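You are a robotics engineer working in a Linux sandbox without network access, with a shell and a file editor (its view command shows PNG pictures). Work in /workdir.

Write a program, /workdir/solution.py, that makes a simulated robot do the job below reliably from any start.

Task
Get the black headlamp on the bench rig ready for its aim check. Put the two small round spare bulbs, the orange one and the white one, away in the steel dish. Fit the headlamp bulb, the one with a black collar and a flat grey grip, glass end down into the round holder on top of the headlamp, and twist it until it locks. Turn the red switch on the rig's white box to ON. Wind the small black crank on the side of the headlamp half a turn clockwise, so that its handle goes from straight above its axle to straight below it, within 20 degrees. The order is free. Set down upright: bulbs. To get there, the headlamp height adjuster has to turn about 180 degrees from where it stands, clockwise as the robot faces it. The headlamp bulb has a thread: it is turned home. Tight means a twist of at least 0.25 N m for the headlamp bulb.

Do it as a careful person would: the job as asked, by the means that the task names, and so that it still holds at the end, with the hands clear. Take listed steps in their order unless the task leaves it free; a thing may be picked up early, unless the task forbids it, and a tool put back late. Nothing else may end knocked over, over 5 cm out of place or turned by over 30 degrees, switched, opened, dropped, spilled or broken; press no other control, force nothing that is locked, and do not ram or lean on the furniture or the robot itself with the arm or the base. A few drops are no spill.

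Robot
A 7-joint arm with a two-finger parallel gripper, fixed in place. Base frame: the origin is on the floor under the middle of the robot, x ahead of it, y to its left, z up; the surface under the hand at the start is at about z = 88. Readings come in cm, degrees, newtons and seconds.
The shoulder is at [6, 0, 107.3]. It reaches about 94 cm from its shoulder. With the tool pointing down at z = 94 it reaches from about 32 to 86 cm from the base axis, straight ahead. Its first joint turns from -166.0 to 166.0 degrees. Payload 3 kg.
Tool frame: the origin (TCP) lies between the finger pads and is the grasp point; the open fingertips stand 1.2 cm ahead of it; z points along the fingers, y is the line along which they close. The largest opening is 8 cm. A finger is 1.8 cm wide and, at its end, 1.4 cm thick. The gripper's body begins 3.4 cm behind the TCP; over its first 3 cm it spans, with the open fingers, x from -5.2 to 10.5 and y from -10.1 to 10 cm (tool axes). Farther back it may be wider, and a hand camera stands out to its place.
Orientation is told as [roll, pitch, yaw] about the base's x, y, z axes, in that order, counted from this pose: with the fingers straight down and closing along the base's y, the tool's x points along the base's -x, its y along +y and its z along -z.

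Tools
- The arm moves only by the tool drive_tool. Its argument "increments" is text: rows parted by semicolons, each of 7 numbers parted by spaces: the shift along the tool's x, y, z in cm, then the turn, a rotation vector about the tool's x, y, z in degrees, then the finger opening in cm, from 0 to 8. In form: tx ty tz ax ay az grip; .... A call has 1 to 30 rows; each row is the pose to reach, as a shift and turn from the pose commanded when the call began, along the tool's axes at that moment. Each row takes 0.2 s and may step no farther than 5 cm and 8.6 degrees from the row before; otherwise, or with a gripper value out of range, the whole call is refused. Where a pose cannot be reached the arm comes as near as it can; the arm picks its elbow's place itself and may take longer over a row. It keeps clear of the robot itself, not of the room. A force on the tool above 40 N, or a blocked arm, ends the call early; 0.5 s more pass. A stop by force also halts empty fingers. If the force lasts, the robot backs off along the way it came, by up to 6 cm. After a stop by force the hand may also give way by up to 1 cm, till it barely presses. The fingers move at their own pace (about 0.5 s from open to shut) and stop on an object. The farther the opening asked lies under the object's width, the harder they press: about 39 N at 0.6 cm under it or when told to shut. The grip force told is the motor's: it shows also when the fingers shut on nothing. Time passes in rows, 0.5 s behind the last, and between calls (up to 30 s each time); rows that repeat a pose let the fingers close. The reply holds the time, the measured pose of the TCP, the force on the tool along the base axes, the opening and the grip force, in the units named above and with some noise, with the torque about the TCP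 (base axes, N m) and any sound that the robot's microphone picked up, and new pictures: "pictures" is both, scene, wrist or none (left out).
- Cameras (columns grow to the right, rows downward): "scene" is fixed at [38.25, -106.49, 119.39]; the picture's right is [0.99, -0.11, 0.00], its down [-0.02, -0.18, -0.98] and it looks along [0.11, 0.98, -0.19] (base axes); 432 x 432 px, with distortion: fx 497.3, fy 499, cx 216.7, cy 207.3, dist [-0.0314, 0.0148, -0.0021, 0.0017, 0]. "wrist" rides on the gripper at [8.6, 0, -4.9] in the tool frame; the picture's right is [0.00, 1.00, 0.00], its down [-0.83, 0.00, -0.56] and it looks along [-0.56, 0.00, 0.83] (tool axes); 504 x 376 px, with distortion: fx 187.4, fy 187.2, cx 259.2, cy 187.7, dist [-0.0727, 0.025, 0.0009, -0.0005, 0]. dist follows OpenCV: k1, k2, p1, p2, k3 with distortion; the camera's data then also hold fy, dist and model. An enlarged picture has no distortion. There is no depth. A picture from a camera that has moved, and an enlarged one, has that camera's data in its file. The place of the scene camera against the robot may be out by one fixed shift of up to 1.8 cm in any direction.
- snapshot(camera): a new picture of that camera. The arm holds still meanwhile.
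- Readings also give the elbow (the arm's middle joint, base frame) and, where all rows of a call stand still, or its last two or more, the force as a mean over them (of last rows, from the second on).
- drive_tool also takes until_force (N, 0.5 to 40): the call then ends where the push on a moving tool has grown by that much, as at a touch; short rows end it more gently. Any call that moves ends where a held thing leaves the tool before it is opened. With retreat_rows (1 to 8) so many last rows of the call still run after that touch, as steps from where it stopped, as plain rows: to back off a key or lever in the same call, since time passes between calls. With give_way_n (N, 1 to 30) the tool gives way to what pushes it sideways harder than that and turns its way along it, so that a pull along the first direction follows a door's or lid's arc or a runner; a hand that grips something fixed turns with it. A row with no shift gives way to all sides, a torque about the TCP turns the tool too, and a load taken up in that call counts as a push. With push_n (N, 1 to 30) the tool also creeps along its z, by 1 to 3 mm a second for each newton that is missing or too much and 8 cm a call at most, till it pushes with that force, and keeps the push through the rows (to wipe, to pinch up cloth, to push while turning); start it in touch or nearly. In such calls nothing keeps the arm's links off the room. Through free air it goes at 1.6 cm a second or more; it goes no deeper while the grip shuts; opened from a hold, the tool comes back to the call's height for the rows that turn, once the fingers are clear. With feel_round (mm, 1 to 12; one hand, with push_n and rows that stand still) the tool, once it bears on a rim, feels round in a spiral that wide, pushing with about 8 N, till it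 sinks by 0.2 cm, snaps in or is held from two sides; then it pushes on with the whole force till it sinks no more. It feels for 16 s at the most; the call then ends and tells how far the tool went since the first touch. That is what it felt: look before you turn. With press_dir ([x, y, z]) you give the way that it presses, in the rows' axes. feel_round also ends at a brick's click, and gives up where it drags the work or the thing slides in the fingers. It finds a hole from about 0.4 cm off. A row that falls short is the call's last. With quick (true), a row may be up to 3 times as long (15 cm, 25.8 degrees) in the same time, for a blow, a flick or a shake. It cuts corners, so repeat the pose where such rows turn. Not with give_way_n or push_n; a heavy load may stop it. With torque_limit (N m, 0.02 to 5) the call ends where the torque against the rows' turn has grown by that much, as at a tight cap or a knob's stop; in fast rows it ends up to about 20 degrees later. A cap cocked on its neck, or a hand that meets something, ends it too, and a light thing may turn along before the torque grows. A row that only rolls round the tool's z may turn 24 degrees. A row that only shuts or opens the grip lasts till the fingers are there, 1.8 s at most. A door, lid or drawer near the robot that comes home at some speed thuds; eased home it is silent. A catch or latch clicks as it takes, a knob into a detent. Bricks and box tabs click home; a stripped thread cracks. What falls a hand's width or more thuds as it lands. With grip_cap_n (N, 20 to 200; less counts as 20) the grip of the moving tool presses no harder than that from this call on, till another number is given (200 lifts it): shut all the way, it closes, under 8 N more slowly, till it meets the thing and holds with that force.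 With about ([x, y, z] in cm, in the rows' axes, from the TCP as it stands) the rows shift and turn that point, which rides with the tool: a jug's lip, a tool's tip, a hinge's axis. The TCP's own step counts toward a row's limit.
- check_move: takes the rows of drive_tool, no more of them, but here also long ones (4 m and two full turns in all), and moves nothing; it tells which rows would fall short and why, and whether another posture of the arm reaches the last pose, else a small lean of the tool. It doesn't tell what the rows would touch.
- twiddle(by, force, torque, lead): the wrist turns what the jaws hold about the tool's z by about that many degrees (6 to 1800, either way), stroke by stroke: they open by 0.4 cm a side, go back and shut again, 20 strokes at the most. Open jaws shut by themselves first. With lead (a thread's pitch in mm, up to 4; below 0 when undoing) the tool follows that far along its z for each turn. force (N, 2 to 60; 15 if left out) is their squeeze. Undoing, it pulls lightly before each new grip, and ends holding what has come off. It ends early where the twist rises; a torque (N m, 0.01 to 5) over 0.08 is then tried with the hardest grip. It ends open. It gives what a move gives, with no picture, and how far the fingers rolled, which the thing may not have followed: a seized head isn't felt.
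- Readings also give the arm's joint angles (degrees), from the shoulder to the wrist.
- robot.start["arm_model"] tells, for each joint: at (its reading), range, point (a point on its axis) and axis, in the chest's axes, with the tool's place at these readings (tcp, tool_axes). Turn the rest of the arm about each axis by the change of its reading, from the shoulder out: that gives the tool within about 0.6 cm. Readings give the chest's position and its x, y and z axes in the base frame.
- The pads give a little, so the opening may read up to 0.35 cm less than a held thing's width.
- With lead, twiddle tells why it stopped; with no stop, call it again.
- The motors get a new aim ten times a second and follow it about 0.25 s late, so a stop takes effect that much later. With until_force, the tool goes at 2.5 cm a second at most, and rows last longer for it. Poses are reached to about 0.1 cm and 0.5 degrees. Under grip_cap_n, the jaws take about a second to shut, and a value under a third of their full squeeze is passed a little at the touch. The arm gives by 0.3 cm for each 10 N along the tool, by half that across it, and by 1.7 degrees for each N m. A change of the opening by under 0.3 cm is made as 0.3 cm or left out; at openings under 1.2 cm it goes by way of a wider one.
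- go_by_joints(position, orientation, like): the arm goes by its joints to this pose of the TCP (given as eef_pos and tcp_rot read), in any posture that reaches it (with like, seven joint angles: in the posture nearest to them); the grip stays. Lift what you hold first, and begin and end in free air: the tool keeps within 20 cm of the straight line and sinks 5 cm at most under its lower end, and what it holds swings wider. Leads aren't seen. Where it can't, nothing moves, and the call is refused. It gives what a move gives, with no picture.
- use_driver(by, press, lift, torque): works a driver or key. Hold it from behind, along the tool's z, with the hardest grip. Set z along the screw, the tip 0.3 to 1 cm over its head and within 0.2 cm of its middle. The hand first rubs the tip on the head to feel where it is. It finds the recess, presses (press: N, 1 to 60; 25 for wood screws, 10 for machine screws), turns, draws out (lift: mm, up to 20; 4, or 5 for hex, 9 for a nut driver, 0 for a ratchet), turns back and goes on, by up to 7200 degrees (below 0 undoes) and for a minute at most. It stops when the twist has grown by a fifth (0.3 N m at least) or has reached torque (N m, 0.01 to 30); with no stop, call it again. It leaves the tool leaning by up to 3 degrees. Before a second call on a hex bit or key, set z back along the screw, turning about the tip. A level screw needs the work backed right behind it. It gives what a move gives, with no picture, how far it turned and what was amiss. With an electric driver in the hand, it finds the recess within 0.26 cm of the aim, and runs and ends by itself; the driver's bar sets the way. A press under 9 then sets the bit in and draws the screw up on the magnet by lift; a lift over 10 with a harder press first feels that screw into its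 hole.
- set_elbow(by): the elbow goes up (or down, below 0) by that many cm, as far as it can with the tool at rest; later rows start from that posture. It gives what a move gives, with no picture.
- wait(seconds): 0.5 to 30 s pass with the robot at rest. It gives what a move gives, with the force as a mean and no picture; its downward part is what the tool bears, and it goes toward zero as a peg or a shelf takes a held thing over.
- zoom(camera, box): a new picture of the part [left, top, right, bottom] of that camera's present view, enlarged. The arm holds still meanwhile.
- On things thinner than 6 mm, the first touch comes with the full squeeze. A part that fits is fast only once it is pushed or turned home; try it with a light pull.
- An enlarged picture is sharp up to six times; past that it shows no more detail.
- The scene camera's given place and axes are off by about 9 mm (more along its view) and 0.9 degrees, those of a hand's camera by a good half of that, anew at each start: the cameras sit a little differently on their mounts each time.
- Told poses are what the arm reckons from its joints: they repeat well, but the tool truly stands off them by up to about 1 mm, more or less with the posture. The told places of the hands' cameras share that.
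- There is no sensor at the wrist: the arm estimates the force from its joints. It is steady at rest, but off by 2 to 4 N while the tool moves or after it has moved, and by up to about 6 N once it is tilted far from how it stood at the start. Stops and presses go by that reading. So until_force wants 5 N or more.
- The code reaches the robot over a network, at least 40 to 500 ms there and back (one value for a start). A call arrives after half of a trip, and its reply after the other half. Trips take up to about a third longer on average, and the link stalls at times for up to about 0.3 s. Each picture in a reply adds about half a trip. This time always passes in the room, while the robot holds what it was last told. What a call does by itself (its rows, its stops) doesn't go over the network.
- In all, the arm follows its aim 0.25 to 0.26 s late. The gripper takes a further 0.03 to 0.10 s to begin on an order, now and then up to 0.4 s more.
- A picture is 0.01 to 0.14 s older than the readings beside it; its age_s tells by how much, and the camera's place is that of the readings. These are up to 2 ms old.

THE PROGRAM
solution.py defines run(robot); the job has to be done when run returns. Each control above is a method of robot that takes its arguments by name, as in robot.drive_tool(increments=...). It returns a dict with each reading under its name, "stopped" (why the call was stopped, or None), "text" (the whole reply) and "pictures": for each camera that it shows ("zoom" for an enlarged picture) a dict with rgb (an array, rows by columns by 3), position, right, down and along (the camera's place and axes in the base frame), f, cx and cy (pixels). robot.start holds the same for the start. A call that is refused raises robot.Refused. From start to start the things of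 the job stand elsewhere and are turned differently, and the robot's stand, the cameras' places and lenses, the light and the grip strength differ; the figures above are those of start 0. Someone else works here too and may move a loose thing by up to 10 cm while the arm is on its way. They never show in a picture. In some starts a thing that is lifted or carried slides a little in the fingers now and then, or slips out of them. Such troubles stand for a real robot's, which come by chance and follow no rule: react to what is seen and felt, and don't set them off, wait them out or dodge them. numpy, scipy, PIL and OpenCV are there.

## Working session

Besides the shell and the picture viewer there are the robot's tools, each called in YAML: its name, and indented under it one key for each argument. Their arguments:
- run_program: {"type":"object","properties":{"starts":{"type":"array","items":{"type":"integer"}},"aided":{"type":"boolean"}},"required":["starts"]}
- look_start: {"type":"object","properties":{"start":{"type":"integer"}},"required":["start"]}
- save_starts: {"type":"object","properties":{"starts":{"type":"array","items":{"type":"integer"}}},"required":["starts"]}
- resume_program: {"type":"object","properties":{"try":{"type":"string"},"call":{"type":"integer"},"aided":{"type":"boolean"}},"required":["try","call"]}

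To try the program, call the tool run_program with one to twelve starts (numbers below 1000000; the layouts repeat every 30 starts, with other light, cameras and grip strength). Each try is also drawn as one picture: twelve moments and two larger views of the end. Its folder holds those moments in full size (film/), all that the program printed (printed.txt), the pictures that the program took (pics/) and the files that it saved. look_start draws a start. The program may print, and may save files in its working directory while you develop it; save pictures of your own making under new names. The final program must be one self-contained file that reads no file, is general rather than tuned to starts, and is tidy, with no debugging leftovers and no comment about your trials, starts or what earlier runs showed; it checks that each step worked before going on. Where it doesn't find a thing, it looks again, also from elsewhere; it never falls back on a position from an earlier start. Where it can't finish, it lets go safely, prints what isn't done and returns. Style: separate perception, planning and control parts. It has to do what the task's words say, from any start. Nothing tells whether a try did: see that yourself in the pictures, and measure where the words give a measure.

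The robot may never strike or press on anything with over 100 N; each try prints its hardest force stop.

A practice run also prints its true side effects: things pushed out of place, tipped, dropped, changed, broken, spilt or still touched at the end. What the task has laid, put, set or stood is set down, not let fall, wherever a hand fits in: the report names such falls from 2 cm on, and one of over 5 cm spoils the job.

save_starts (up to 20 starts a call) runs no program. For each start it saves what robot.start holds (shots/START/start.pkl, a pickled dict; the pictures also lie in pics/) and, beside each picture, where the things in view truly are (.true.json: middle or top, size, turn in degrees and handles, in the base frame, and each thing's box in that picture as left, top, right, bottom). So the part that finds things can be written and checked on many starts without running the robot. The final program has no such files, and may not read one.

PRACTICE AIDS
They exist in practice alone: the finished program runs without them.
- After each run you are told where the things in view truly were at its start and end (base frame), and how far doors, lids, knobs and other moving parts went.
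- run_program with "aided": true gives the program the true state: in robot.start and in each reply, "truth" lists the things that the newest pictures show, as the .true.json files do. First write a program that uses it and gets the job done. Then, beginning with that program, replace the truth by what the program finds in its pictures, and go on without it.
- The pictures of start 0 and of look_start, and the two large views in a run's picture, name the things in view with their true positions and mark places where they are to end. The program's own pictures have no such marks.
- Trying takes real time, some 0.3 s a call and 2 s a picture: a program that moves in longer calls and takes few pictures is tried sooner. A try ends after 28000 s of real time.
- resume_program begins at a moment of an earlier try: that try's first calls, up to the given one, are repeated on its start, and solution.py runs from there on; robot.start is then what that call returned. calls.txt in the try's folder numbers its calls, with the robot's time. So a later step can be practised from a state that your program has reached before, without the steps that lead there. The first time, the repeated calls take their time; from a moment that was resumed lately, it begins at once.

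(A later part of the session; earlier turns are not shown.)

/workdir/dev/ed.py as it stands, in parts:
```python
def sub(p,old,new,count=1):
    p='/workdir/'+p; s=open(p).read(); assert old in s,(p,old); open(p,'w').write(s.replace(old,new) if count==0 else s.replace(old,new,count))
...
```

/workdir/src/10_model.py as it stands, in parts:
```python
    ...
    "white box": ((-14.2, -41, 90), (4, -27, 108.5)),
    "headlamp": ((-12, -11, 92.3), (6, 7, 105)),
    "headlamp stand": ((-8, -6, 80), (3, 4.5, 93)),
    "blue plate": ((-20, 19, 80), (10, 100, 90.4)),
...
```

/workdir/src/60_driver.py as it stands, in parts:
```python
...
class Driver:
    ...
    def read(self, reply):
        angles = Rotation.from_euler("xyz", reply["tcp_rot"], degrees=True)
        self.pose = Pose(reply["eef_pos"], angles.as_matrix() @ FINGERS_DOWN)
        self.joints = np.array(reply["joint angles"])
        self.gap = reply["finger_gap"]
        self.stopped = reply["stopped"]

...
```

```bash
cd /workdir; cat src/66_handler.py src/70_job.py; cat src/26_loose.py; cat dev/mk.sh dev/tools.py dev/ed.py
```

```text
class Handler:
    """Takes, carries and sets down loose things, and works levers."""

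    def __init__(self, scout):
        self.scout, self.pilot, self.driver = scout, scout.pilot, scout.driver
        self.planner, self.room = scout.pilot.planner, scout.room
        self.holding, self.held = None, None

    def close_in(self, name, manoeuvres, purpose):
        """Goes to the stage of a manoeuvre at a thing, and fits it to what is seen from there."""
        for _ in range(5):
            if self.scout.locate(name) != name:
                break
            believed = self.room.things[name]
            plan = self.pilot.begin(manoeuvres(believed), purpose)
            self.scout.glance(name)
            seen = self.room.things.get(name)
            if seen is not None and believed.is_near(seen, 0.7, 8):
                plan = plan.moved(in_room=seen @ believed.inv())
                if self.planner.sweep(plan)[1] > self.planner.LEAST_CLEARANCE - 0.1:
                    return plan
        raise Failed(f"the {name} is not where it seemed to be")

    def reach(self, plan):
        """Feels its way along a manoeuvre's first leg, with the fingers open."""
        leg = plan.legs[0]
        self.driver.set_fingers(leg.opening)
        if not self.driver.move(*leg.poses, step=0.5, until_force=8):
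            self.planner.snags.append(plan.stage)
            self.back_out(plan)
            raise Failed("the hand met something on its way in")

    def back_out(self, plan):
        """Goes back toward the stage, no higher than it has to with a load."""
        driver = self.driver
        way = subdivide([plan.stage, *plan.legs[0].poses], 0.5, 4.0)[::-1] + [plan.stage]
        way = way[np.argmin([driver.aim.gap_to(pose)[0] for pose in way]):]
        if self.holding:
            free = self.planner.hand_clearance(way, driver.gap, load=driver.load) > 1.5
            free &= lowest(placed(driver.load, way)) > self.room.floor()
            way = way[:np.append(free, True).argmax() + 1]
        driver.move(*way[2::2], way[-1], step=1.1)

    def take(self, name, plan, squeeze):
        driver = self.driver
        self.reach(plan)
        driver.set_fingers(0, grip_cap_n=squeeze)
        if abs(driver.gap - KINDS[name].grip_width) > 0.4:
            driver.set_fingers(plan.legs[0].opening)
            self.back_out(plan)
            raise Failed(f"the fingers missed the {name}")
        self.hold(name, driver.pose.inv() @ self.room.things[name])
        self.room.remove(name)
        self.back_out(plan)
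        self.check_hold()

    def pick_up(self, name, grasps, squeeze):
        """Takes a lying bulb, after drawing it out of its corner if the hand has no room there."""
        for _ in range(5):
            try:
                return self.take(name, self.close_in(name, grasps, f"take the {name}"), squeeze)
            except Cramped:
                hooks = functools.partial(rakes, self.planner, name)
                self.rake(name, self.close_in(name, hooks, f"draw the {name} out"))
                self.scout.search(name)
        raise Failed(f"the {name} stays in its corner")

    def rake(self, name, plan):
        """Sets a fingertip down behind a thing, and draws the thing along with it."""
        driver, (hook, end) = self.driver, plan.legs[1].poses
        self.reach(plan)
        driver.move(hook.shifted(-0.1 * Z), step=0.2, until_force=6)
        driver.move(end.shifted((driver.pose.p[2] - 0.1 - end.p[2]) * Z), step=0.3, until_force=15)
        self.room.put(name, self.room.things[name].shifted((driver.pose.p - hook.p) * (X + Y)))
        driver.move(driver.aim.shifted(4 * Z), step=1.0)

    def hold(self, name, held):
        self.holding, self.held = name, held
        self.driver.load = carried(name, held) if name else NO_LOAD

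    def check_hold(self):
        """Fails if the fingers have lost what they held, and notes where that was."""
        name, driver = self.holding, self.driver
        if name and driver.stopped:
            driver.set_fingers(0)
        if name and driver.gap < 0.5:
            self.room.note_place(name, (driver.pose @ self.held).p)
            self.hold(None, None)
            raise Failed(f"the {name} slipped out of the fingers")

    def release(self, opening):
        self.check_hold()
        self.driver.set_fingers(opening)
        self.room.put(self.holding, self.driver.pose @ self.held)
        self.hold(None, None)

    def set_down(self, plan):
        """Presses what is held lightly onto its place, eases off, lets it go and rises."""
        driver, (down, up) = self.driver, plan.legs
        place = down.poses[-1]
        driver.move(place.shifted(-0.3 * Z), step=0.25, rest=1, until_force=11)
        if not driver.pose.is_near(place, 1.6, 10):
            self.planner.snags.append(plan.stage)
            driver.move(plan.stage, step=1.0)
            raise Failed(f"the {self.holding} did not come down on its place")
        driver.move(driver.pose.shifted(0.03 * Z), rest=1)
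        self.release(up.opening)
        driver.move(*up.poses, step=1.0)

    def lay_aside(self):
        """Sets what is held down on the bench; how it has come to rest is left to be seen."""
        name = self.holding
        self.set_down(self.pilot.begin(bench_rests(self.room, name, self.held), f"set the {name} down"))
        self.room.remove(name)

    def work(self, plan):
        """Takes a lever, follows its arc, lets it go and backs off; tells how far it turned."""
        driver, (approach, arc, _) = self.driver, plan.legs
        self.reach(plan)
        for squeeze in (GENTLE_GRIP, FULL_GRIP):
            driver.set_fingers(0, grip_cap_n=squeeze)
        start = driver.pose
        if abs(driver.gap - arc.opening) < 0.6:
            driver.move(*arc.poses, step=0.5, swing=5)
        turned = rotvec(driver.pose.R @ start.R.T) @ self.room.rig.R[:, 0]
        driver.set_fingers(approach.opening)
        driver.move(driver.aim @ Pose(-5.5 * Z), step=1.0)
        return turned


class Job:
    """The steps of the job. Each one checks its own work, and can be tried again."""

    ROUNDS, TRIES = 3, 3

    def __init__(self, scout):
        self.scout, self.handler, self.pilot = scout, Handler(scout), scout.pilot
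        self.driver, self.planner, self.room = scout.driver, scout.pilot.planner, scout.room
        self.steps = {
            "fit the headlamp bulb": self.fit_bulb,
            "put the orange bulb away": functools.partial(self.put_away, "orange bulb"),
            "put the white bulb away": functools.partial(self.put_away, "white bulb"),
            "turn the switch to ON": self.turn_switch,
            "wind the crank": self.wind_crank,
        }

    def carry_out(self):
        """Does the steps and comes back to those that fail; tells which are left undone."""
        undone = list(self.steps)
        for _ in range(self.ROUNDS):
            undone = [title for title in undone if not self.attempt(title)]
            if not undone:
                break
        undone += [f"put the {name} away" for name in SPARES
                   if f"put the {name} away" not in undone and not self.attempt(f"put the {name} away")]
        self.free_the_hand()
        with contextlib.suppress(Failed):
            self.scout.go(SURVEY[0])
        return undone

    def attempt(self, title):
        for _ in range(self.TRIES):
            try:
                self.steps[title]()
                return True
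            except Failed as trouble:
                print(f"Trying to {title}: {trouble}.")
                with contextlib.suppress(Failed):
                    self.handler.check_hold()
                if isinstance(trouble, Cramped):
                    self.free_the_hand()
        self.free_the_hand()
        return False

    def free_the_hand(self):
        for _ in range(self.TRIES):
            with contextlib.suppress(Failed):
                self.handler.check_hold()
                if self.handler.holding:
                    self.handler.lay_aside()

    # ---- The spare bulbs ----

    def put_away(self, name):
        handler, planner, room = self.handler, self.planner, self.room
        self.scout.locate("dish")
        if handler.holding != name:
            if self.lies_in_dish(name):
                return
            grasps = functools.partial(spare_grasps, planner, name, spare_flip_costs(planner, name))
            handler.pick_up(name, grasps, GENTLE_GRIP)
        handler.set_down(handler.close_in("dish", lambda dish: spare_releases(planner, name, handler.held, dish),
                                          f"lay the {name} in the dish"))
        if not self.lies_in_dish(name):
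            raise Failed(f"the {name} lies outside the dish")

    def lies_in_dish(self, name):
        """Looks the dish and the bulb up, unless the bulb is known to lie elsewhere."""
        if self.room.is_put_away(name):
            self.scout.search("dish")
            self.scout.glance(name)
        return self.room.is_put_away(self.scout.locate(name))

    # ---- The headlamp bulb ----

    def fit_bulb(self):
        name, handler = "headlamp bulb", self.handler
        if handler.holding != name:
            self.stand_bulb()
            lean_costs = bulb_lean_costs(self.planner)
            plan = handler.close_in(name, lambda bulb: bulb_grasps(lean_costs, bulb), f"take the {name}")
            handler.take(name, plan, FULL_GRIP)
            handler.hold(name, squared(handler.held))
        plan = self.line_up_bulb()
        self.seat_bulb(plan)
        seated = self.driver.aim
        if not self.twist_bulb(seated):
            self.draw_bulb(seated)
            raise Failed(f"the {name} did not lock")
        handler.release(plan.legs[-1].opening)
        self.driver.move(self.driver.aim.shifted(4 * Z), step=1.0)

    def stand_bulb(self):
        """Stands the headlamp bulb on the bench if it has fallen over."""
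        for _ in range(4):
            self.free_the_hand()
            if self.scout.locate("headlamp bulb") != "fallen bulb":
                return
            self.handler.pick_up("fallen bulb", functools.partial(collar_grasps, self.room.rig), FULL_GRIP)
        raise Failed("the headlamp bulb does not stay standing")

    def line_up_bulb(self):
        """Brings the bulb over the holder, going by how it is seen to sit in the fingers."""
        name, handler = "headlamp bulb", self.handler
        for _ in range(4):
            believed = handler.held
            plan = self.pilot.begin(bulb_fittings(self.room.rig, believed), f"fit the {name}")
            seen = self.scout.bulb_in_hand(believed)
            if seen is None:
                break
            handler.hold(name, squared(seen))
            if handler.held.is_near(believed, 0.25, 2):
                return plan.moved(in_hand=handler.held @ believed.inv())
        handler.check_hold()
        handler.lay_aside()
        raise Failed(f"the {name} does not sit well in the fingers")

    def seat_bulb(self, plan):
        """Lowers the bulb till its collar rests on the holder, and rocks it into the thread."""
        driver, seated = self.driver, plan.legs[0].poses[0]
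        driver.settle(seated.shifted((HOLDER_TOP + 0.4 - SEAT_Z) * Z))
        driver.move(driver.aim.shifted((SEAT_Z - HOLDER_TOP - 1.2) * Z), step=0.15, until_force=7)
        self.handler.check_hold()
        if driver.pose.p[2] > seated.p[2] + 0.5:
            driver.move(plan.stage, step=1.0)
            raise Failed("the headlamp bulb did not go into its holder")
        rest = seated.shifted((driver.pose.p[2] - seated.p[2]) * Z)
        driver.drive([rest.shifted(turn(Z, angle) @ (0.18 * X)) for angle in range(0, 361, 45)] + [rest])

    def twist_bulb(self, seated):
        """Turns the bulb clockwise till it is so tight that it forces the jaws apart."""
        driver, snug = self.driver, self.driver.gap
        for angle in (*range(20, 81, 20), *np.arange(84, MOST_TWIST + 1, 2)):
            if not driver.move(seated.turned(Z, -angle, self.room.rig.p), swing=5, rest=1):
                break
            if driver.gap > snug + 0.08:
                return angle > 80
        return False

    def draw_bulb(self, seated):
        """Turns the bulb back under a light pull till it comes out of the holder."""
        driver, pulled = self.driver, seated.shifted(0.4 * Z)
        for _ in range(4):
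            driver.move(driver.aim.shifted((pulled.p[2] - driver.aim.p[2]) * Z), pulled,
                        step=0.3, swing=3, torque_limit=0.6)
            if driver.move(driver.aim.shifted(4 * Z), step=0.3, until_force=12):
                return
        self.handler.release(TAB_THICKNESS + 2.4)
        driver.move(driver.aim.shifted(4 * Z), step=1.0)

    # ---- The switch and the crank ----

    def turn_switch(self):
        angle = self.scout.switch_angle()
        if angle < SWITCH_ON - 12:
            self.handler.work(self.pilot.begin(switch_turns(self.room.rig, angle), "turn the switch"))
            if self.scout.switch_angle() < SWITCH_ON - 12:
                raise Failed("the switch does not point to ON")

    def wind_crank(self):
        room = self.room
        left = 180 - self.scout.crank_angle()
        strokes = int(np.ceil(abs(left) / 65)) if abs(left) > 8 else 0
        for _ in range(strokes):
            plan = self.pilot.begin(crank_strokes(room.rig, room.crank, left / strokes), "wind the crank")
            turned = self.handler.work(plan)
            room.set_crank(room.crank + turned)
            if abs(turned - left / strokes) > 8:
                raise Failed("the crank did not follow the hand")
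        if strokes and abs(180 - self.scout.crank_angle()) > 8:
            raise Failed("the crank's handle is not straight below its axle")


def run(robot):
    driver, arm = Driver(robot), Kinematics(robot.start)
    try:
        room = Room(find_bearings(driver), arm.shoulder)
        scout = Scout(Pilot(driver, Planner(arm, room)))
        scout.set_up()
    except Failed as trouble:
        print(f"Nothing is done: {trouble}.")
        return
    undone = Job(scout).carry_out()
    print("Not done: " + "; ".join(undone) + "." if undone else "The headlamp is ready for its aim check.")

# ---- Loose things ----------------------------------------------------------------------

LEAST_FIT, SURE_FIT = 0.34, 0.5


@dataclass
class Sighting:
    name: str
    pose: Pose
    quality: float = 0.0


def best_first(sightings):
    return sorted(sightings, key=lambda sighting: -sighting.quality)


def sees(view, points, room):
    near = np.linalg.norm(points - view.pose.p, axis=-1) < 55
    return near & view.shows(points) & ~room.hides(view.pose.p, points)


def mark_evidence(kind, view, places):
    """How strongly a view shows a thing's marks: one row for each yaw, one column a place."""
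    scale = view.focal[0] / max(view.pose.p[2] - BENCH_Z, 8.0)
    groups = []
    for tone, points in kind.marks:
        image = blur(view.tones[tone], 1.0) - blur(view.tones[tone], 2.0 * scale)
        image = image / (np.abs(image) + 0.25)
        groups.append([view.sample(image, places[:, None] + points @ turn(Z, yaw).T).mean(1)
                       for yaw in kind.yaws])
    return np.min(groups, 0) + 0.3 * np.mean(groups, 0)


def spot(name, views, room, count=6):
    """Rough poses at which a thing may lie on the bench, well apart from one another."""
    kind = KINDS[name]
    eyes = room.rig.inv()([view.pose.p for view in views])[:, 1]
    places = level_grid(room.rig, (-49, -3), (eyes.min() - 25, eyes.max() + 25), BENCH_Z, 0.5).reshape(-1, 3)
    if name != "dish":
        places[:, 2] = room.support(places) + kind.rest_height
    places = places[room.is_free(places + 0.5 * Z, KINDS if name == "dish" else forms(name))]
    middles = places + np.mean([points.mean(0)[2] for _, points in kind.marks]) * Z
    total, looks = np.zeros((len(kind.yaws), len(places))), np.full(len(places), 0.5)
    for view in views:
        seen = sees(view, middles, room)
        if seen.any():
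            total[:, seen] += mark_evidence(kind, view, places[seen])
            looks += seen
    evidence, guesses = total / looks, []
    for _ in range(count):
        yaw, place = np.unravel_index(evidence.argmax(), evidence.shape)
        guesses.append(Sighting(name, upright(places[place], kind.yaws[yaw])))
        evidence[:, np.linalg.norm(places - places[place], axis=1) < 2.5] = -np.inf
    return guesses


def recognise(guess, views, room):
    """A sighting near a guess, if the views bear one out."""
    kind = KINDS[guess.name]
    seeing = [view for view in views if sees(view, guess.pose(kind.parts[0].corners), room).mean() > 0.4]
    if not seeing:
        return None
    rolled = [[replace(part, corners=part.corners @ turn(X, roll).T) for part in kind.parts] for roll in kind.rolls]
    pose, quality = best_fit(fit(seeing, parts, guess.pose, (0.4, 0.4, 0, *kind.play)) for parts in rolled)
    warmth = np.median([view.sample(view.tones["warm"], pose(kind.marks[0][1])) for view in seeing])
    if quality > LEAST_FIT and kind.warmth[0] < warmth < kind.warmth[1]:
        return Sighting(guess.name, pose, quality)
    return None


def find(name, views, room):
    """The likeliest sightings of a thing in any of its forms."""
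    guesses = [guess for form in forms(name) for guess in spot(form, views, room)]
    return best_first(filter(None, (recognise(guess, views, room) for guess in guesses)))[:3]


def held_bulb(view, tool, held):
    """The headlamp bulb's pose in the tool frame, or None; it may have slid between the pads."""
    middle = held(3 * Z)
    along = unit((middle - tool.inv()(view.pose.p)) * (X + Z))
    sight = Pose(middle, np.column_stack([np.cross(Y, along), Y, along]))
    inside = sight.inv() @ held
    parts = [Part(inside(part.corners), "any", solid=part.solid) for part in (CAGE_RING, COLLAR, TAB)]
    roughs = [fit([view], parts, tool @ sight @ Pose(aside * X), (0.4, 0.05, 0.3, 0, 4, 0), (0.3, 0.15))[0]
              for aside in (0, 0.7, -0.7)]
    pose, quality = best_fit(fit([view], parts, rough, (0.06, 0.04, 0.3, 0, 2, 0), (0.1, 0.06, 0.04))
                             for rough in (tool @ sight, *roughs))
    return tool.inv() @ pose @ inside if quality > 0.42 else None
#!/bin/bash
# build solution.py with the dev logger (+ extra files) and smoke-test it
cd /workdir; cat src/*.py dev/tools.py "$@" > solution.py
cd /tmp && python3 - <<'PY'
import pickle,runpy,ast,builtins
src=open('/workdir/solution.py').read(); g=runpy.run_path('/workdir/solution.py')
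tree=ast.parse(src); known=set(g)|set(dir(builtins))
for n in ast.walk(tree):
    if isinstance(n,ast.Name) and isinstance(n.ctx,ast.Store): known.add(n.id)
    if isinstance(n,ast.arg): known.add(n.arg)
    if isinstance(n,(ast.FunctionDef,)): known.add(n.name)
    if isinstance(n,ast.ExceptHandler): known.add(n.name)
print('unknown names:',{n.id for n in ast.walk(tree) if isinstance(n,ast.Name)}-known)
class R:
    Refused=KeyError; start=pickle.load(open('/workdir/shots/0/start.pkl','rb'))
    def __getattr__(s,n): raise KeyError('smoke')
g['run'](R())
PY
import pickle,time,traceback
np.set_printoptions(precision=2,suppress=True,linewidth=220)
LOG=[]; TRUTH={}; G={}
OUT=open('out.txt','w')
TN={'orange bulb':'indicator bulb','white bulb':'brake light bulb','dish':'steel parts dish','headlamp bulb':'headlamp bulb','fallen bulb':'headlamp bulb'}
import builtins
def say(*a): builtins.print(*a,file=OUT,flush=True)
def true_pose(n,T=TRUTH):
    t=T[TN[n]]; c=np.array(t['centre']); c[2]=t['foot_top_z'][0]
    if KINDS[n].rest_height: return upright(c+1.2*turn(Z,t['yaw'])@X+1.22*Z,t['yaw'])
    return upright(c,t['yaw'])
def rig_from_truth():
    h=TRUTH['headlamp bulb holder']; R=turn(Z,h['yaw']-90)
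    return Pose(R@np.round(R.T@np.array([*h['centre'][:2],0])),R)
def who():
    f=sys._getframe(2); names=[]
    while f:
        n=f.f_code.co_name
        if f.f_code.co_filename==who.__code__.co_filename and n not in('f','run','drive','move','wrapped','note','<lambda>','<listcomp>','go_','call','carry_out','attempt'): names.append(n)
        f=f.f_back
    return '/'.join(names[::-1])
import sys
class Spy:
    def __init__(s,robot): s.r=robot; s.start=robot.start; s.Refused=robot.Refused; s.t=0; s.n=0; s.last=robot.start; s.note(robot.start,'start',{})
    def note(s,rep,name,kw):
        s.t=rep.get('time_s',s.t); w=who()
        if 'eef_pos' in rep: s.last=rep
        for x in rep.get('truth',[]) or []: TRUTH[x['name']]=x
        l=s.last; R=Rotation.from_euler('xyz',l['tcp_rot'],degrees=True).as_matrix()@FINGERS_DOWN
        for k,p in (rep.get('pictures') or {}).items(): LOG.append(dict(tag=w,n=s.n,cam=k,pic=p,truth=dict(TRUTH),t=s.t,tool=(np.array(l['eef_pos']),R),gap=l['finger_gap'],joints=l['joint angles'],rig='room' in G and (G['room'].rig.p,G['room'].rig.R),mount=G.get('driver') and (G['driver'].mount.p,G['driver'].mount.R),load=G.get('driver') and G['driver'].load))
        if 'eef_pos' in rep:
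            rig=G['room'].rig if 'room' in G else Pose(); P=rig.inv()@Pose(l['eef_pos'],R)
            extra=[x for x in rep['text'].split('\n') if not x.startswith(('time_s','eef','tcp','ft_','finger','joint','elbow','chest','mean'))]
            say(s.n,'%.0fs'%s.t,w,name[:2],P.p,'az%.0f l%.0f'%(wrap(heading(P.R[:,1])-90),np.degrees(np.arccos(min(1,-P.R[2,2])))),'F',(np.array(l.get('mean force',l['ft_force']))@rig.R).round(0),'T',np.array(l['ft_torque'])@rig.R,'g',l['finger_gap'],l['finger_force'],*extra)
    def __getattr__(s,name):
        def f(**kw):
            rep=getattr(s.r,name)(**kw); s.n+=1; s.note(rep,name,kw)
            if 'like' in kw:
                e=np.array(rep['joint angles'])-kw['like']; d=np.linalg.norm(np.array(rep['eef_pos'])-kw['position'])
                if max(abs(e[0]+e[2]),abs(e[4]+e[6]),*np.abs(e[1::2]))>3 or d>0.25: say('   JOINTS off',e.round(0),'at',np.round(kw['like']),'%.2f'%d)
            return rep
        return f
def hook(owner,name,after):
    old=getattr(owner,name) if owner else globals()[name]
    def wrapped(*a,**k):
        r=old(*a,**k); after(r,*a,**k); return r
    if owner: setattr(owner,name,wrapped)
    else: globals()[name]=wrapped
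hook(Driver,'__init__',lambda r,s,*a:G.update(driver=s))
hook(Room,'__init__',lambda r,s,*a:G.update(room=s))
def _note(r,s,n,S):
    rig=s.room.rig; e=''; P=S[0].pose if S else None
    if P is not None and TN[n] in TRUTH:
        t=TRUTH[TN[n]]
        if S[0].name=='fallen bulb': e='FALLEN err %s pitch %.0f tilt %s'%(P.p-t['centre'],np.degrees(np.arcsin(P.R[2,0])),t['tilt'])
        else: E=true_pose(n).inv()@P; e='err %s %.0f tilt %s'%(E.p,wrap(heading(E.R[:,0]),360 if n in SPARES else 180),t['tilt'])
    say('   NOTE',n,P and rig.inv()(P.p),P and round(heading((rig.inv()@P).R[:,0])),e,'q',[x.name[0]+'%.2f'%x.quality for x in S])
hook(Scout,'note',_note)
def _rig(r,s,rig):
    if 'headlamp bulb holder' in TRUTH: E=rig_from_truth().inv()@rig; say('   RIG err',E.p,'%.2f'%heading(E.R[:,0]))
    else: say('   RIG',rig.p,'%.2f'%heading(rig.R[:,0]))
hook(Room,'set_rig',_rig)
FITS=[]
hook(None,'fit',lambda r,*a,**k:FITS.append(round(float(r[1]),2)))
def _fits(tag):
    def f(r,*a,**k): say('   ',tag,a[0] if isinstance(a[0],str) else '',FITS,r if isinstance(r,(int,float)) else ''); FITS.clear()
    return f
hook(None,'recognise',lambda *a,**k:FITS.clear())
for _n in ['measure_rig','axle_angle','held_bulb','calibrate_mount']: hook(None,_n,_fits(_n))
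hook(Planner,'choose',lambda r,*a,**k: None if who().endswith('go/begin') else say('    plan',who().split('/')[-2:],r and 'c%.1f cl%.1f'%(r.cost,r.clearance)))
def _held(r,s,held):
    e=''
    if r is not None and 'headlamp bulb' in TRUTH: e='true-seen %s tilt %s'%(true_pose('headlamp bulb').p-(s.driver.pose@squared(r)).p,TRUTH['headlamp bulb']['tilt'])
    say('   HELD',r and (held.inv()@r).p,r and rotvec((held.inv()@r).R),e)
hook(Scout,'bulb_in_hand',_held)
_print=builtins.print
def print(*a): say('PRINT',*a); _print(*a)
def now(n): return TRUTH.get(n,{}).get('now')
def dump():
    for l in LOG: l['pic']=dict(l['pic'],rgb=cv2.imencode('.png',l['pic']['rgb'])[1])
    pickle.dump(LOG,open('log.pkl','wb'))
_run=globals().get('run')
def run(robot):
    robot=Spy(robot)
    try: (globals().get('go_') or _run)(robot)
    except Exception: say(traceback.format_exc()); print('EXC',traceback.format_exc().split('\n')[-2])
    finally:
        dump()
        if TRUTH: _print('tilts',{n[0]:TRUTH[TN[n]]['tilt'] for n in list(KINDS)[:4] if TN[n] in TRUTH})
def sub(p,old,new,count=1):
    p='/workdir/'+p; s=open(p).read(); assert old in s,(p,old); open(p,'w').write(s.replace(old,new) if count==0 else s.replace(old,new,count))
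def between(p,a,b,new):
    p='/workdir/'+p; s=open(p).read(); i=s.index(a); j=s.index(b,i) if b else len(s); open(p,'w').write(s[:i]+new+s[j:])
```

```bash
cd /workdir; python3 - <<'E'
exec(open('/workdir/dev/ed.py').read())
sub('src/10_model.py','"headlamp": ((-12, -11, 92.3), (6, 7, 105)),','"headlamp": ((-12, -11, 92.3), (6, 7, 105)),\n    "headlamp lens": ((-10.5, -12.8, 93.5), (4.5, -10, 104)),')
E
dev/mk.sh; ls runs | tail -3; cat dev/o.sh dev/b.sh
```

```text
unknown names: set()
Nothing is done: drive_tool was refused ('smoke').
022_start22
023_start22
023_start3
#!/bin/bash
# usage: o.sh run from_n to_n
awk -v a=${2:-0} -v b=${3:-9999} '/^[0-9]+ /{n=$1} n>=a && n<=b' /workdir/runs/$1/out.txt | grep -v 'begin/swing go.*g [0-9. ]*$' | grep -v '_costs' | cut -c1-230 | sed 's/  */ /g; s/close_in\/begin\///'
#!/bin/bash
# brief log: b.sh run from to
/workdir/dev/o.sh $1 $2 $3 | grep -vE 'swing go|JOINTS' | sed 's/put_away\///; s/pick_spare\///; s/fit_bulb\///; s/\([0-9]\)\.\([] ]\)/\1\2/g' | cut -c1-${4:-150}
```

run_program:
  starts: [23,24,27,29,19,20]
  aided: true

```text
start 23: the program ran to its end; ended at 362 s after 210 calls; force stops 0; side effects: none; picture: runs/024_start23/film.png
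truly, at the start (base frame, cm): indicator bulb middle [9.5, 43.1, 89.2], turned 23.0 degrees; steel parts dish middle [58.8, 1.0, 90.1], turned 133.0 degrees; brake light bulb middle [28.2, 34.4, 89.2], turned -51.0 degrees; headlamp bulb holder middle [61.5, 54.4, 106.4], turned 135.0 degrees; headlamp rig switch middle [74.7, 19.6, 96.0], turned to 0.0 degrees (shut 0.0, open 90.0); headlamp height adjuster middle [50.6, 42.1, 101.3], turned to -0.0 degrees (shut 0.0, open 360.0); belt tension knob middle [23.1, 64.1, 106.0], turned to -0.0 degrees (shut 0.0, open 90.0); alternator load dial middle [29.8, 57.4, 97.0], turned to 0.0 degrees (shut 0.0, open 120.0); alternator rig switch middle [23.1, 64.1, 97.0], turned to 0.0 degrees (shut 0.0, open 90.0)
truly, at the end (base frame, cm): indicator bulb middle [56.0, 1.0, 90.6], turned -1.0 degrees; steel parts dish middle [58.8, 1.0, 90.1], turned 133.0 degrees; brake light bulb middle [62.1, 1.1, 90.6], turned 179.0 degrees; headlamp bulb holder middle [61.5, 54.4, 106.4], turned 135.0 degrees; headlamp rig switch middle [74.7, 19.6, 96.0], turned to 90.0 degrees (shut 0.0, open 90.0); headlamp height adjuster middle [50.6, 42.1, 96.7], turned to 180.3 degrees (shut 0.0, open 360.0); headlamp bulb middle [61.5, 54.4, 108.4], turned -175.0 degrees; headlamp reflector middle [66.2, 45.9, 99.0], turned to 0.2 degrees (shut 0.0, open 360.0)
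truly, parts that move: headlamp rig switch turns from 0 (shut) to 90 (open) degrees: 0 at the start, 0 to 90 on the way, 90 at the end; headlamp height adjuster turns from 0 (shut) to 360 (open) degrees: -0 at the start, -0.1 to 180.3 on the way, 180.3 at the end; belt tension knob turns from 0 (shut) to 90 (open) degrees: -0 at the start, -0 to -0 on the way, -0 at the end; alternator load dial turns from 0 (shut) to 120 (open) degrees: 0 at the start, 0 to 0 on the way, 0 at the end; alternator rig switch turns from 0 (shut) to 90 (open) degrees: 0 at the start, 0 to 0 on the way, 0 at the end; headlamp reflector turns from 0 (shut) to 360 (open) degrees: -0 at the start, -0 to 0.2 on the way, 0.2 at the end; battery load tester load 10 s button slides from 0 (shut) to 6 (open) mm: -0 at the start, -0 to -0 on the way, -0 at the end; rig alternator pulley turns from 0 (shut) to 360 (open) degrees: 0 at the start, 0 to 0 on the way, 0 at the end
Trying to put the orange bulb away: the fingers missed the orange bulb.
The headlamp is ready for its aim check.
tilts {'o': 0, 'w': 0, 'd': 0, 'h': 0}

start 24: the program ran to its end; ended at 311 s after 183 calls; force stops 0; side effects: none; picture: runs/024_start24/film.png
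truly, at the start (base frame, cm): indicator bulb middle [35.6, 36.4, 89.2], turned -3.0 degrees; steel parts dish middle [70.3, 6.4, 90.1], turned -109.0 degrees; brake light bulb middle [37.9, 18.4, 89.2], turned -96.0 degrees; headlamp bulb holder middle [72.1, 43.8, 106.4], turned 135.0 degrees; headlamp rig switch middle [85.4, 9.0, 96.0], turned to 0.0 degrees (shut 0.0, open 90.0); headlamp height adjuster middle [61.2, 31.5, 101.3], turned to -0.0 degrees (shut 0.0, open 360.0); headlamp bulb middle [53.0, 17.7, 91.1], turned -45.0 degrees
truly, at the end (base frame, cm): indicator bulb middle [67.3, 8.0, 90.6], turned -31.0 degrees; steel parts dish middle [70.3, 6.4, 90.1], turned -109.0 degrees; brake light bulb middle [72.3, 5.2, 90.6], turned 149.0 degrees; headlamp bulb holder middle [72.1, 43.8, 106.4], turned 135.0 degrees; headlamp rig switch middle [85.3, 9.0, 96.0], turned to 90.0 degrees (shut 0.0, open 90.0); headlamp height adjuster middle [61.2, 31.6, 96.7], turned to 181.1 degrees (shut 0.0, open 360.0); headlamp bulb middle [72.1, 43.8, 108.4], turned 178.0 degrees; headlamp reflector middle [76.8, 35.3, 99.0], turned to 0.2 degrees (shut 0.0, open 360.0)
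truly, parts that move: headlamp rig switch turns from 0 (shut) to 90 (open) degrees: 0 at the start, 0 to 90 on the way, 90 at the end; headlamp height adjuster turns from 0 (shut) to 360 (open) degrees: -0 at the start, -0.5 to 181.1 on the way, 181.1 at the end; belt tension knob turns from 0 (shut) to 90 (open) degrees: -0 at the start, -0 to -0 on the way, -0 at the end; alternator load dial turns from 0 (shut) to 120 (open) degrees: 0 at the start, 0 to 0 on the way, 0 at the end; alternator rig switch turns from 0 (shut) to 90 (open) degrees: 0 at the start, 0 to 0 on the way, 0 at the end; headlamp reflector turns from 0 (shut) to 360 (open) degrees: -0 at the start, -0 to 0.2 on the way, 0.2 at the end; battery load tester load 10 s button slides from 0 (shut) to 6 (open) mm: -0 at the start, -0 to -0 on the way, -0 at the end; pulley drawer slides from 0 (shut) to 400 (open) mm: 0 at the start, 0 to 0 on the way, 0 at the end
The headlamp is ready for its aim check.
tilts {'o': 0, 'w': 0, 'd': 0, 'h': 0}

start 27: the program ran to its end; ended at 336 s after 201 calls; force stops 0; side effects: none; picture: runs/024_start27/film.png
truly, at the start (base frame, cm): indicator bulb middle [15.4, 53.7, 89.2], turned -113.0 degrees; steel parts dish middle [49.1, 22.7, 90.1], turned -45.0 degrees; brake light bulb middle [4.8, 61.5, 89.2], turned -164.0 degrees; headlamp bulb holder middle [58.0, 65.1, 106.4], turned 135.0 degrees; headlamp rig switch middle [71.2, 30.2, 96.0], turned to 0.0 degrees (shut 0.0, open 90.0); headlamp height adjuster middle [47.1, 52.7, 101.3], turned to -0.0 degrees (shut 0.0, open 360.0); headlamp bulb middle [38.9, 38.9, 91.1], turned -45.0 degrees
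truly, at the end (base frame, cm): indicator bulb middle [45.9, 22.7, 90.6], turned -2.0 degrees; steel parts dish middle [49.1, 22.7, 90.1], turned -45.0 degrees; brake light bulb middle [52.4, 22.9, 90.6], turned 179.0 degrees; headlamp bulb holder middle [58.0, 65.1, 106.4], turned 135.0 degrees; headlamp rig switch middle [71.2, 30.2, 96.0], turned to 90.0 degrees (shut 0.0, open 90.0); headlamp height adjuster middle [47.1, 52.8, 96.7], turned to 180.9 degrees (shut 0.0, open 360.0); headlamp bulb middle [58.0, 65.1, 108.4], turned -166.0 degrees; headlamp reflector middle [62.7, 56.5, 99.0], turned to 0.2 degrees (shut 0.0, open 360.0)
truly, parts that move: headlamp rig switch turns from 0 (shut) to 90 (open) degrees: 0 at the start, 0 to 90 on the way, 90 at the end; headlamp height adjuster turns from 0 (shut) to 360 (open) degrees: -0 at the start, -0.1 to 180.9 on the way, 180.9 at the end; headlamp reflector turns from 0 (shut) to 360 (open) degrees: -0 at the start, -0 to 0.2 on the way, 0.2 at the end; battery load tester load 10 s button slides from 0 (shut) to 6 (open) mm: -0 at the start, -0 to -0 on the way, -0 at the end; alternator load dial turns from 0 (shut) to 120 (open) degrees: 0 at the start, 0 to 0 on the way, 0 at the end; belt tension knob turns from 0 (shut) to 90 (open) degrees: -0 at the start, -0 to -0 on the way, -0 at the end; alternator rig switch turns from 0 (shut) to 90 (open) degrees: 0 at the start, 0 to 0 on the way, 0 at the end; rig alternator pulley turns from 0 (shut) to 360 (open) degrees: 0 at the start, 0 to 0 on the way, 0 at the end
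The headlamp is ready for its aim check.
tilts {'o': 0, 'w': 0, 'd': 0, 'h': 0}

start 29: the program ran to its end; ended at 308 s after 192 calls; force stops 0; side effects: none; picture: runs/024_start29/film.png
truly, at the start (base frame, cm): indicator bulb middle [24.5, 23.8, 89.2], turned 86.0 degrees; steel parts dish middle [52.5, 1.1, 90.1], turned 104.0 degrees; brake light bulb middle [40.0, 32.2, 89.2], turned -147.0 degrees; headlamp bulb holder middle [61.5, 47.4, 106.4], turned 135.0 degrees; headlamp rig switch middle [74.7, 12.5, 96.0], turned to 0.0 degrees (shut 0.0, open 90.0); headlamp height adjuster middle [50.6, 35.1, 101.3], turned to -0.0 degrees (shut 0.0, open 360.0); headlamp bulb middle [42.4, 21.2, 91.1], turned -45.0 degrees
truly, at the end (base frame, cm): indicator bulb middle [52.5, 4.0, 90.6], turned -90.0 degrees; steel parts dish middle [52.5, 1.1, 90.1], turned 104.0 degrees; brake light bulb middle [52.5, -2.1, 90.6], turned 89.0 degrees; headlamp bulb holder middle [61.5, 47.4, 106.4], turned 135.0 degrees; headlamp rig switch middle [74.7, 12.5, 96.0], turned to 90.0 degrees (shut 0.0, open 90.0); headlamp height adjuster middle [50.6, 35.1, 96.7], turned to 180.6 degrees (shut 0.0, open 360.0); headlamp bulb middle [61.5, 47.4, 108.4], turned -176.0 degrees; headlamp reflector middle [66.2, 38.8, 99.0], turned to 0.2 degrees (shut 0.0, open 360.0)
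truly, parts that move: headlamp rig switch turns from 0 (shut) to 90 (open) degrees: 0 at the start, 0 to 90 on the way, 90 at the end; headlamp height adjuster turns from 0 (shut) to 360 (open) degrees: -0 at the start, -0.5 to 180.6 on the way, 180.6 at the end; belt tension knob turns from 0 (shut) to 90 (open) degrees: -0 at the start, -0 to -0 on the way, -0 at the end; alternator load dial turns from 0 (shut) to 120 (open) degrees: 0 at the start, 0 to 0 on the way, 0 at the end; alternator rig switch turns from 0 (shut) to 90 (open) degrees: 0 at the start, 0 to 0 on the way, 0 at the end; headlamp reflector turns from 0 (shut) to 360 (open) degrees: -0 at the start, -0 to 0.2 on the way, 0.2 at the end; battery load tester load 10 s button slides from 0 (shut) to 6 (open) mm: -0 at the start, -0 to -0 on the way, -0 at the end; pulley drawer slides from 0 (shut) to 400 (open) mm: 0 at the start, 0 to 0 on the way, 0 at the end
Trying to put the orange bulb away: the fingers missed the orange bulb.
The headlamp is ready for its aim check.
tilts {'o': 0, 'w': 0, 'd': 0, 'h': 0}

start 19: the program ran to its end; ended at 372 s after 218 calls; force stops 0; side effects: none; picture: runs/024_start19/film.png
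truly, at the start (base frame, cm): indicator bulb middle [13.1, 35.6, 89.2], turned -59.0 degrees; steel parts dish middle [58.4, 4.0, 90.1], turned -179.0 degrees; brake light bulb middle [12.7, 52.5, 89.2], turned 86.0 degrees; headlamp bulb holder middle [61.5, 47.4, 106.4], turned 135.0 degrees; headlamp rig switch middle [74.7, 12.5, 96.0], turned to 0.0 degrees (shut 0.0, open 90.0); headlamp height adjuster middle [50.6, 35.1, 101.3], turned to -0.0 degrees (shut 0.0, open 360.0)
truly, at the end (base frame, cm): indicator bulb middle [61.6, 3.9, 90.6], turned 179.0 degrees; steel parts dish middle [58.4, 4.0, 90.1], turned -179.0 degrees; brake light bulb middle [54.6, 4.5, 90.6], turned -8.0 degrees; headlamp bulb holder middle [61.5, 47.4, 106.4], turned 135.0 degrees; headlamp rig switch middle [74.7, 12.5, 96.0], turned to 90.0 degrees (shut 0.0, open 90.0); headlamp height adjuster middle [50.6, 35.1, 96.7], turned to 179.9 degrees (shut 0.0, open 360.0); headlamp bulb middle [61.5, 47.4, 108.4], turned -175.0 degrees; headlamp reflector middle [66.2, 38.8, 99.0], turned to 0.2 degrees (shut 0.0, open 360.0)
truly, parts that move: headlamp rig switch turns from 0 (shut) to 90 (open) degrees: 0 at the start, 0 to 90 on the way, 90 at the end; headlamp height adjuster turns from 0 (shut) to 360 (open) degrees: -0 at the start, -0 to 179.9 on the way, 179.9 at the end; headlamp reflector turns from 0 (shut) to 360 (open) degrees: -0 at the start, -0 to 0.2 on the way, 0.2 at the end; battery load tester load 10 s button slides from 0 (shut) to 6 (open) mm: -0 at the start, -0 to -0 on the way, -0 at the end; alternator load dial turns from 0 (shut) to 120 (open) degrees: 0 at the start, 0 to 0 on the way, 0 at the end; belt tension knob turns from 0 (shut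) to 90 (open) degrees: -0 at the start, -0 to -0 on the way, -0 at the end; alternator rig switch turns from 0 (shut) to 90 (open) degrees: 0 at the start, 0 to 0 on the way, 0 at the end; rig alternator pulley turns from 0 (shut) to 360 (open) degrees: 0 at the start, 0 to 0 on the way, 0 at the end
Trying to put the white bulb away: the fingers missed the white bulb.
The headlamp is ready for its aim check.
tilts {'o': 0, 'w': 0, 'd': 0, 'h': 0}

start 20: the program ran to its end; ended at 294 s after 190 calls; force stops 0; side effects: none; picture: runs/024_start20/film.png
truly, at the start (base frame, cm): indicator bulb middle [33.3, -53.2, 89.2], turned -147.0 degrees; steel parts dish middle [23.4, -63.6, 90.1], turned 145.0 degrees; brake light bulb middle [40.1, -17.3, 89.2], turned 67.0 degrees; headlamp bulb holder middle [58.0, -65.1, 106.4], turned 45.0 degrees; headlamp rig switch middle [23.1, -78.3, 96.0], turned to 0.0 degrees (shut 0.0, open 90.0); headlamp height adjuster middle [45.7, -54.2, 101.3], turned to -0.0 degrees (shut 0.0, open 360.0)
truly, at the end (base frame, cm): indicator bulb middle [22.0, -61.0, 90.6], turned -63.0 degrees; steel parts dish middle [23.4, -63.6, 90.1], turned 145.0 degrees; brake light bulb middle [24.9, -66.2, 90.6], turned 119.0 degrees; headlamp bulb holder middle [58.0, -65.1, 106.4], turned 45.0 degrees; headlamp rig switch middle [23.1, -78.3, 96.0], turned to 90.0 degrees (shut 0.0, open 90.0); headlamp height adjuster middle [45.7, -54.1, 96.7], turned to 180.6 degrees (shut 0.0, open 360.0); headlamp bulb middle [58.0, -65.1, 108.4], turned 88.0 degrees; headlamp reflector middle [49.4, -69.8, 99.0], turned to 0.2 degrees (shut 0.0, open 360.0)
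truly, parts that move: headlamp rig switch turns from 0 (shut) to 90 (open) degrees: 0 at the start, 0 to 90 on the way, 90 at the end; headlamp height adjuster turns from 0 (shut) to 360 (open) degrees: -0 at the start, -0.8 to 180.6 on the way, 180.6 at the end; headlamp reflector turns from 0 (shut) to 360 (open) degrees: -0 at the start, -0 to 0.2 on the way, 0.2 at the end; battery load tester load 10 s button slides from 0 (shut) to 6 (open) mm: -0 at the start, -0 to -0 on the way, -0 at the end; pulley drawer slides from 0 (shut) to 400 (open) mm: 0 at the start, 0 to 0 on the way, 0 at the end; alternator load dial turns from 0 (shut) to 120 (open) degrees: 0 at the start, 0 to 0 on the way, 0 at the end; belt tension knob turns from 0 (shut) to 90 (open) degrees: -0 at the start, -0 to -0 on the way, -0 at the end; alternator rig switch turns from 0 (shut) to 90 (open) degrees: 0 at the start, 0 to 0 on the way, 0 at the end
The headlamp is ready for its aim check.
tilts {'o': 0, 'w': 0, 'd': 0, 'h': 0}
```

```bash
cd /workdir; for r in 024_start23 024_start29 024_start19; do n=$(grep -B1 'PRINT Trying' runs/$r/out.txt | head -1 | cut -d' ' -f1); echo == $r $n; dev/b.sh $r $((n-9)) $((n+14)) 170; done
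```

```text
== 024_start23 80
 NOTE orange bulb [-43.82 28.11 89.22] -21 err [ 0.04 -0.02 0 ] 1 tilt 0 q ['o0.59']
76 138s pick_up/take/reach/set_fingers dr [-43.67 28.03 97.57] az159 l0 F [ 1 -0 -1] T [0.2 0.17 0.03] g 3.98 0.0
77 143s pick_up/take/reach dr [-43.84 28.08 89.52] az159 l0 F [0 0 0] T [-0.05 0.23 -0.06] g 3.98 0.0
78 146s pick_up/take/set_fingers dr [-43.83 28.08 89.52] az159 l0 F [0 1 0] T [-0.07 0.24 -0.05] g 0.0 0.0
79 147s pick_up/take/set_fingers dr [-43.83 28.08 89.52] az159 l0 F [0 1 0] T [-0.06 0.25 -0.06] g 3.91 0.1
80 150s pick_up/take/back_out dr [-43.88 28.07 97.6 ] az159 l0 F [-0 -0 -4] T [ 0.04 0.01 -0.04] g 3.91 0.0
PRINT Trying to put the orange bulb away: the fingers missed the orange bulb.
 plan ['close_in', 'begin'] c1.2 cl2.4
 NOTE orange bulb [-42.9 20.2 89.22] -30 err [0.02 0.04 0 ] 2 tilt 0 q ['o0.59']
 plan ['close_in', 'begin'] c1.2 cl2.4
 NOTE orange bulb [-42.91 20.25 89.22] -30 err [-0.01 0.08 0 ] 1 tilt 0 q ['o0.60']
87 156s pick_up/take/reach/set_fingers dr [-42.86 20.23 97.53] az150 l0 F [ 2 3 -2] T [-0.18 0.4 0 ] g 3.91 0.2
88 160s pick_up/take/reach dr [-42.91 20.24 89.48] az150 l0 F [ 1 0 -0] T [-0.04 0.28 0.13] g 3.91 0.0
89 162s pick_up/take/set_fingers dr [-42.89 20.24 89.5 ] az150 l0 F [ 1 0 -1] T [-0.02 0.3 0.13] g 2.37 16.2
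90 164s pick_up/take/back_out dr [-42.94 20.22 94.58] az150 l0 F [-1 -1 -4] T [-0.01 0.04 -0.1 ] g 2.37 16.9
 plan ['close_in', 'begin'] c2.3 cl1.0
 NOTE dish [-39.58 -36.08 88 ] -45 err [-0.05 -0.12 0 ] 47 tilt 0 q ['d0.50']
== 024_start29 80
 NOTE orange bulb [-41.98 10.13 89.22] 42 err [0.08 0.18 0 ] 1 tilt 0 q ['o0.60']
76 126s pick_up/take/reach/set_fingers dr [-41.06 10.99 97.63] az44 l9 F [ 2 -0 -0] T [ 0.06 0.08 -0.04] g 3.96 0.0
77 130s pick_up/take/reach dr [-41.96 10.14 89.61] az42 l9 F [3 0 1] T [-0.04 0.17 -0.1 ] g 3.96 0.0
78 133s pick_up/take/set_fingers dr [-42.01 10.13 89.62] az42 l9 F [ 3 -1 0] T [ 0.04 0.23 -0.06] g 0.0 30.9
79 134s pick_up/take/set_fingers dr [-42.01 10.13 89.63] az42 l9 F [ 3 -1 0] T [ 0.03 0.23 -0.05] g 3.89 0.0
80 136s pick_up/take/back_out dr [-40.95 11.04 97.63] az42 l9 F [ 1 -0 0] T [ 0.04 -0.04 -0.03] g 3.89 0.0
PRINT Trying to put the orange bulb away: the fingers missed the orange bulb.
 plan ['close_in', 'begin'] c3.1 cl2.3
 NOTE orange bulb [-40.64 17.67 89.22] 45 err [0.08 0.2 0 ] 2 tilt 0 q ['o0.60']
 plan ['close_in', 'begin'] c1.7 cl2.3
 NOTE orange bulb [-40.62 17.65 89.22] 45 err [0.08 0.16 0 ] 1 tilt 0 q ['o0.58']
87 143s pick_up/take/reach/set_fingers dr [-39.75 18.62 97.66] az45 l9 F [ 2 -1 1] T [ 0.13 -0.01 -0.04] g 3.89 0.1
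88 147s pick_up/take/reach dr [-40.54 17.7 89.66] az45 l9 F [0 1 1] T [-0.04 -0.17 -0.05] g 3.89 0.0
89 148s pick_up/take/set_fingers dr [-40.54 17.7 89.67] az45 l9 F [1 1 1] T [-0.04 -0.17 -0.06] g 2.37 18.1
90 150s pick_up/take/back_out dr [-40.07 18.23 94.42] az45 l9 F [ 0 2 -1] T [-0.18 -0.09 -0.16] g 2.37 18.6
 plan ['close_in', 'begin'] c2.3 cl1.0
 NOTE dish [-39.07 -26.81 88 ] -45 err [-0.19 0.06 0 ] 76 tilt 0 q ['d0.51']
== 024_start19 108
 NOTE white bulb [-30.08 38.96 89.22] 43 err [ 0.13 -0.02 0 ] 1 tilt 0 q ['w0.61']
104 178s pick_up/take/reach/set_fingers dr [-31.84 36.62 97.87] az43 l18 F [ 1 -0 2] T [0.16 0.05 0.13] g 3.96 0.1
105 182s pick_up/take/reach dr [-30.16 38.79 89.85] az44 l18 F [ 1 -1 2] T [0.06 0.11 0.22] g 3.96 0.0
106 185s pick_up/take/set_fingers dr [-30.17 38.77 89.85] az44 l18 F [ 1 -1 2] T [0.08 0.11 0.23] g 0.0 30.4
107 186s pick_up/take/set_fingers dr [-30.17 38.77 89.85] az44 l18 F [ 1 -1 2] T [0.08 0.09 0.25] g 3.89 0.1
108 188s pick_up/take/back_out dr [-31.68 36.56 97.83] az44 l18 F [-0 0 2] T [-0.01 -0.03 0.09] g 3.89 0.1
PRINT Trying to put the white bulb away: the fingers missed the white bulb.
 plan ['close_in', 'begin'] c3.9 cl0.9
 NOTE white bulb [-24.62 31.43 89.22] 34 err [ 0.08 -0.13 0 ] 1 tilt 0 q ['w0.64', 'w0.63']
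 plan ['close_in', 'begin'] None
 plan ['close_in', 'begin'] c5.6 cl1.2
 NOTE white bulb [-24.55 31.45 89.22] 34 err [ 0.15 -0.16 0 ] 1 tilt 0 q ['w0.62']
116 198s pick_up/rake/reach/set_fingers dr [-33.51 33.58 97.22] az23 l36 F [-2 1 1] T [-0.21 0.03 0.13] g 7.97 0.1
117 203s pick_up/rake/reach dr [-26.41 33.66 92.21] az23 l36 F [-1 -0 2] T [-0.14 0.11 0.21] g 7.97 0.1
118 205s pick_up/rake dr [-26.4 33.64 90.61] az23 l36 F [-1 0 1] T [0.02 0.16 0.26] g 7.97 0.0
119 212s pick_up/rake dr [-35.22 33.61 90.53] az23 l36 F [-0 0 -0] T [0.06 0.11 0.21] g 7.97 0.0
120 215s pick_up/rake dr [-38.43 33.65 90.52] az23 l36 F [ 1 -1 3] T [0.1 0.43 0.21] g 7.97 0.0
121 216s pick_up/rake dr [-38.45 33.6 94.55] az23 l36 F [-0 1 0] T [-0.19 -0.04 0.18] g 7.97 0.0
```

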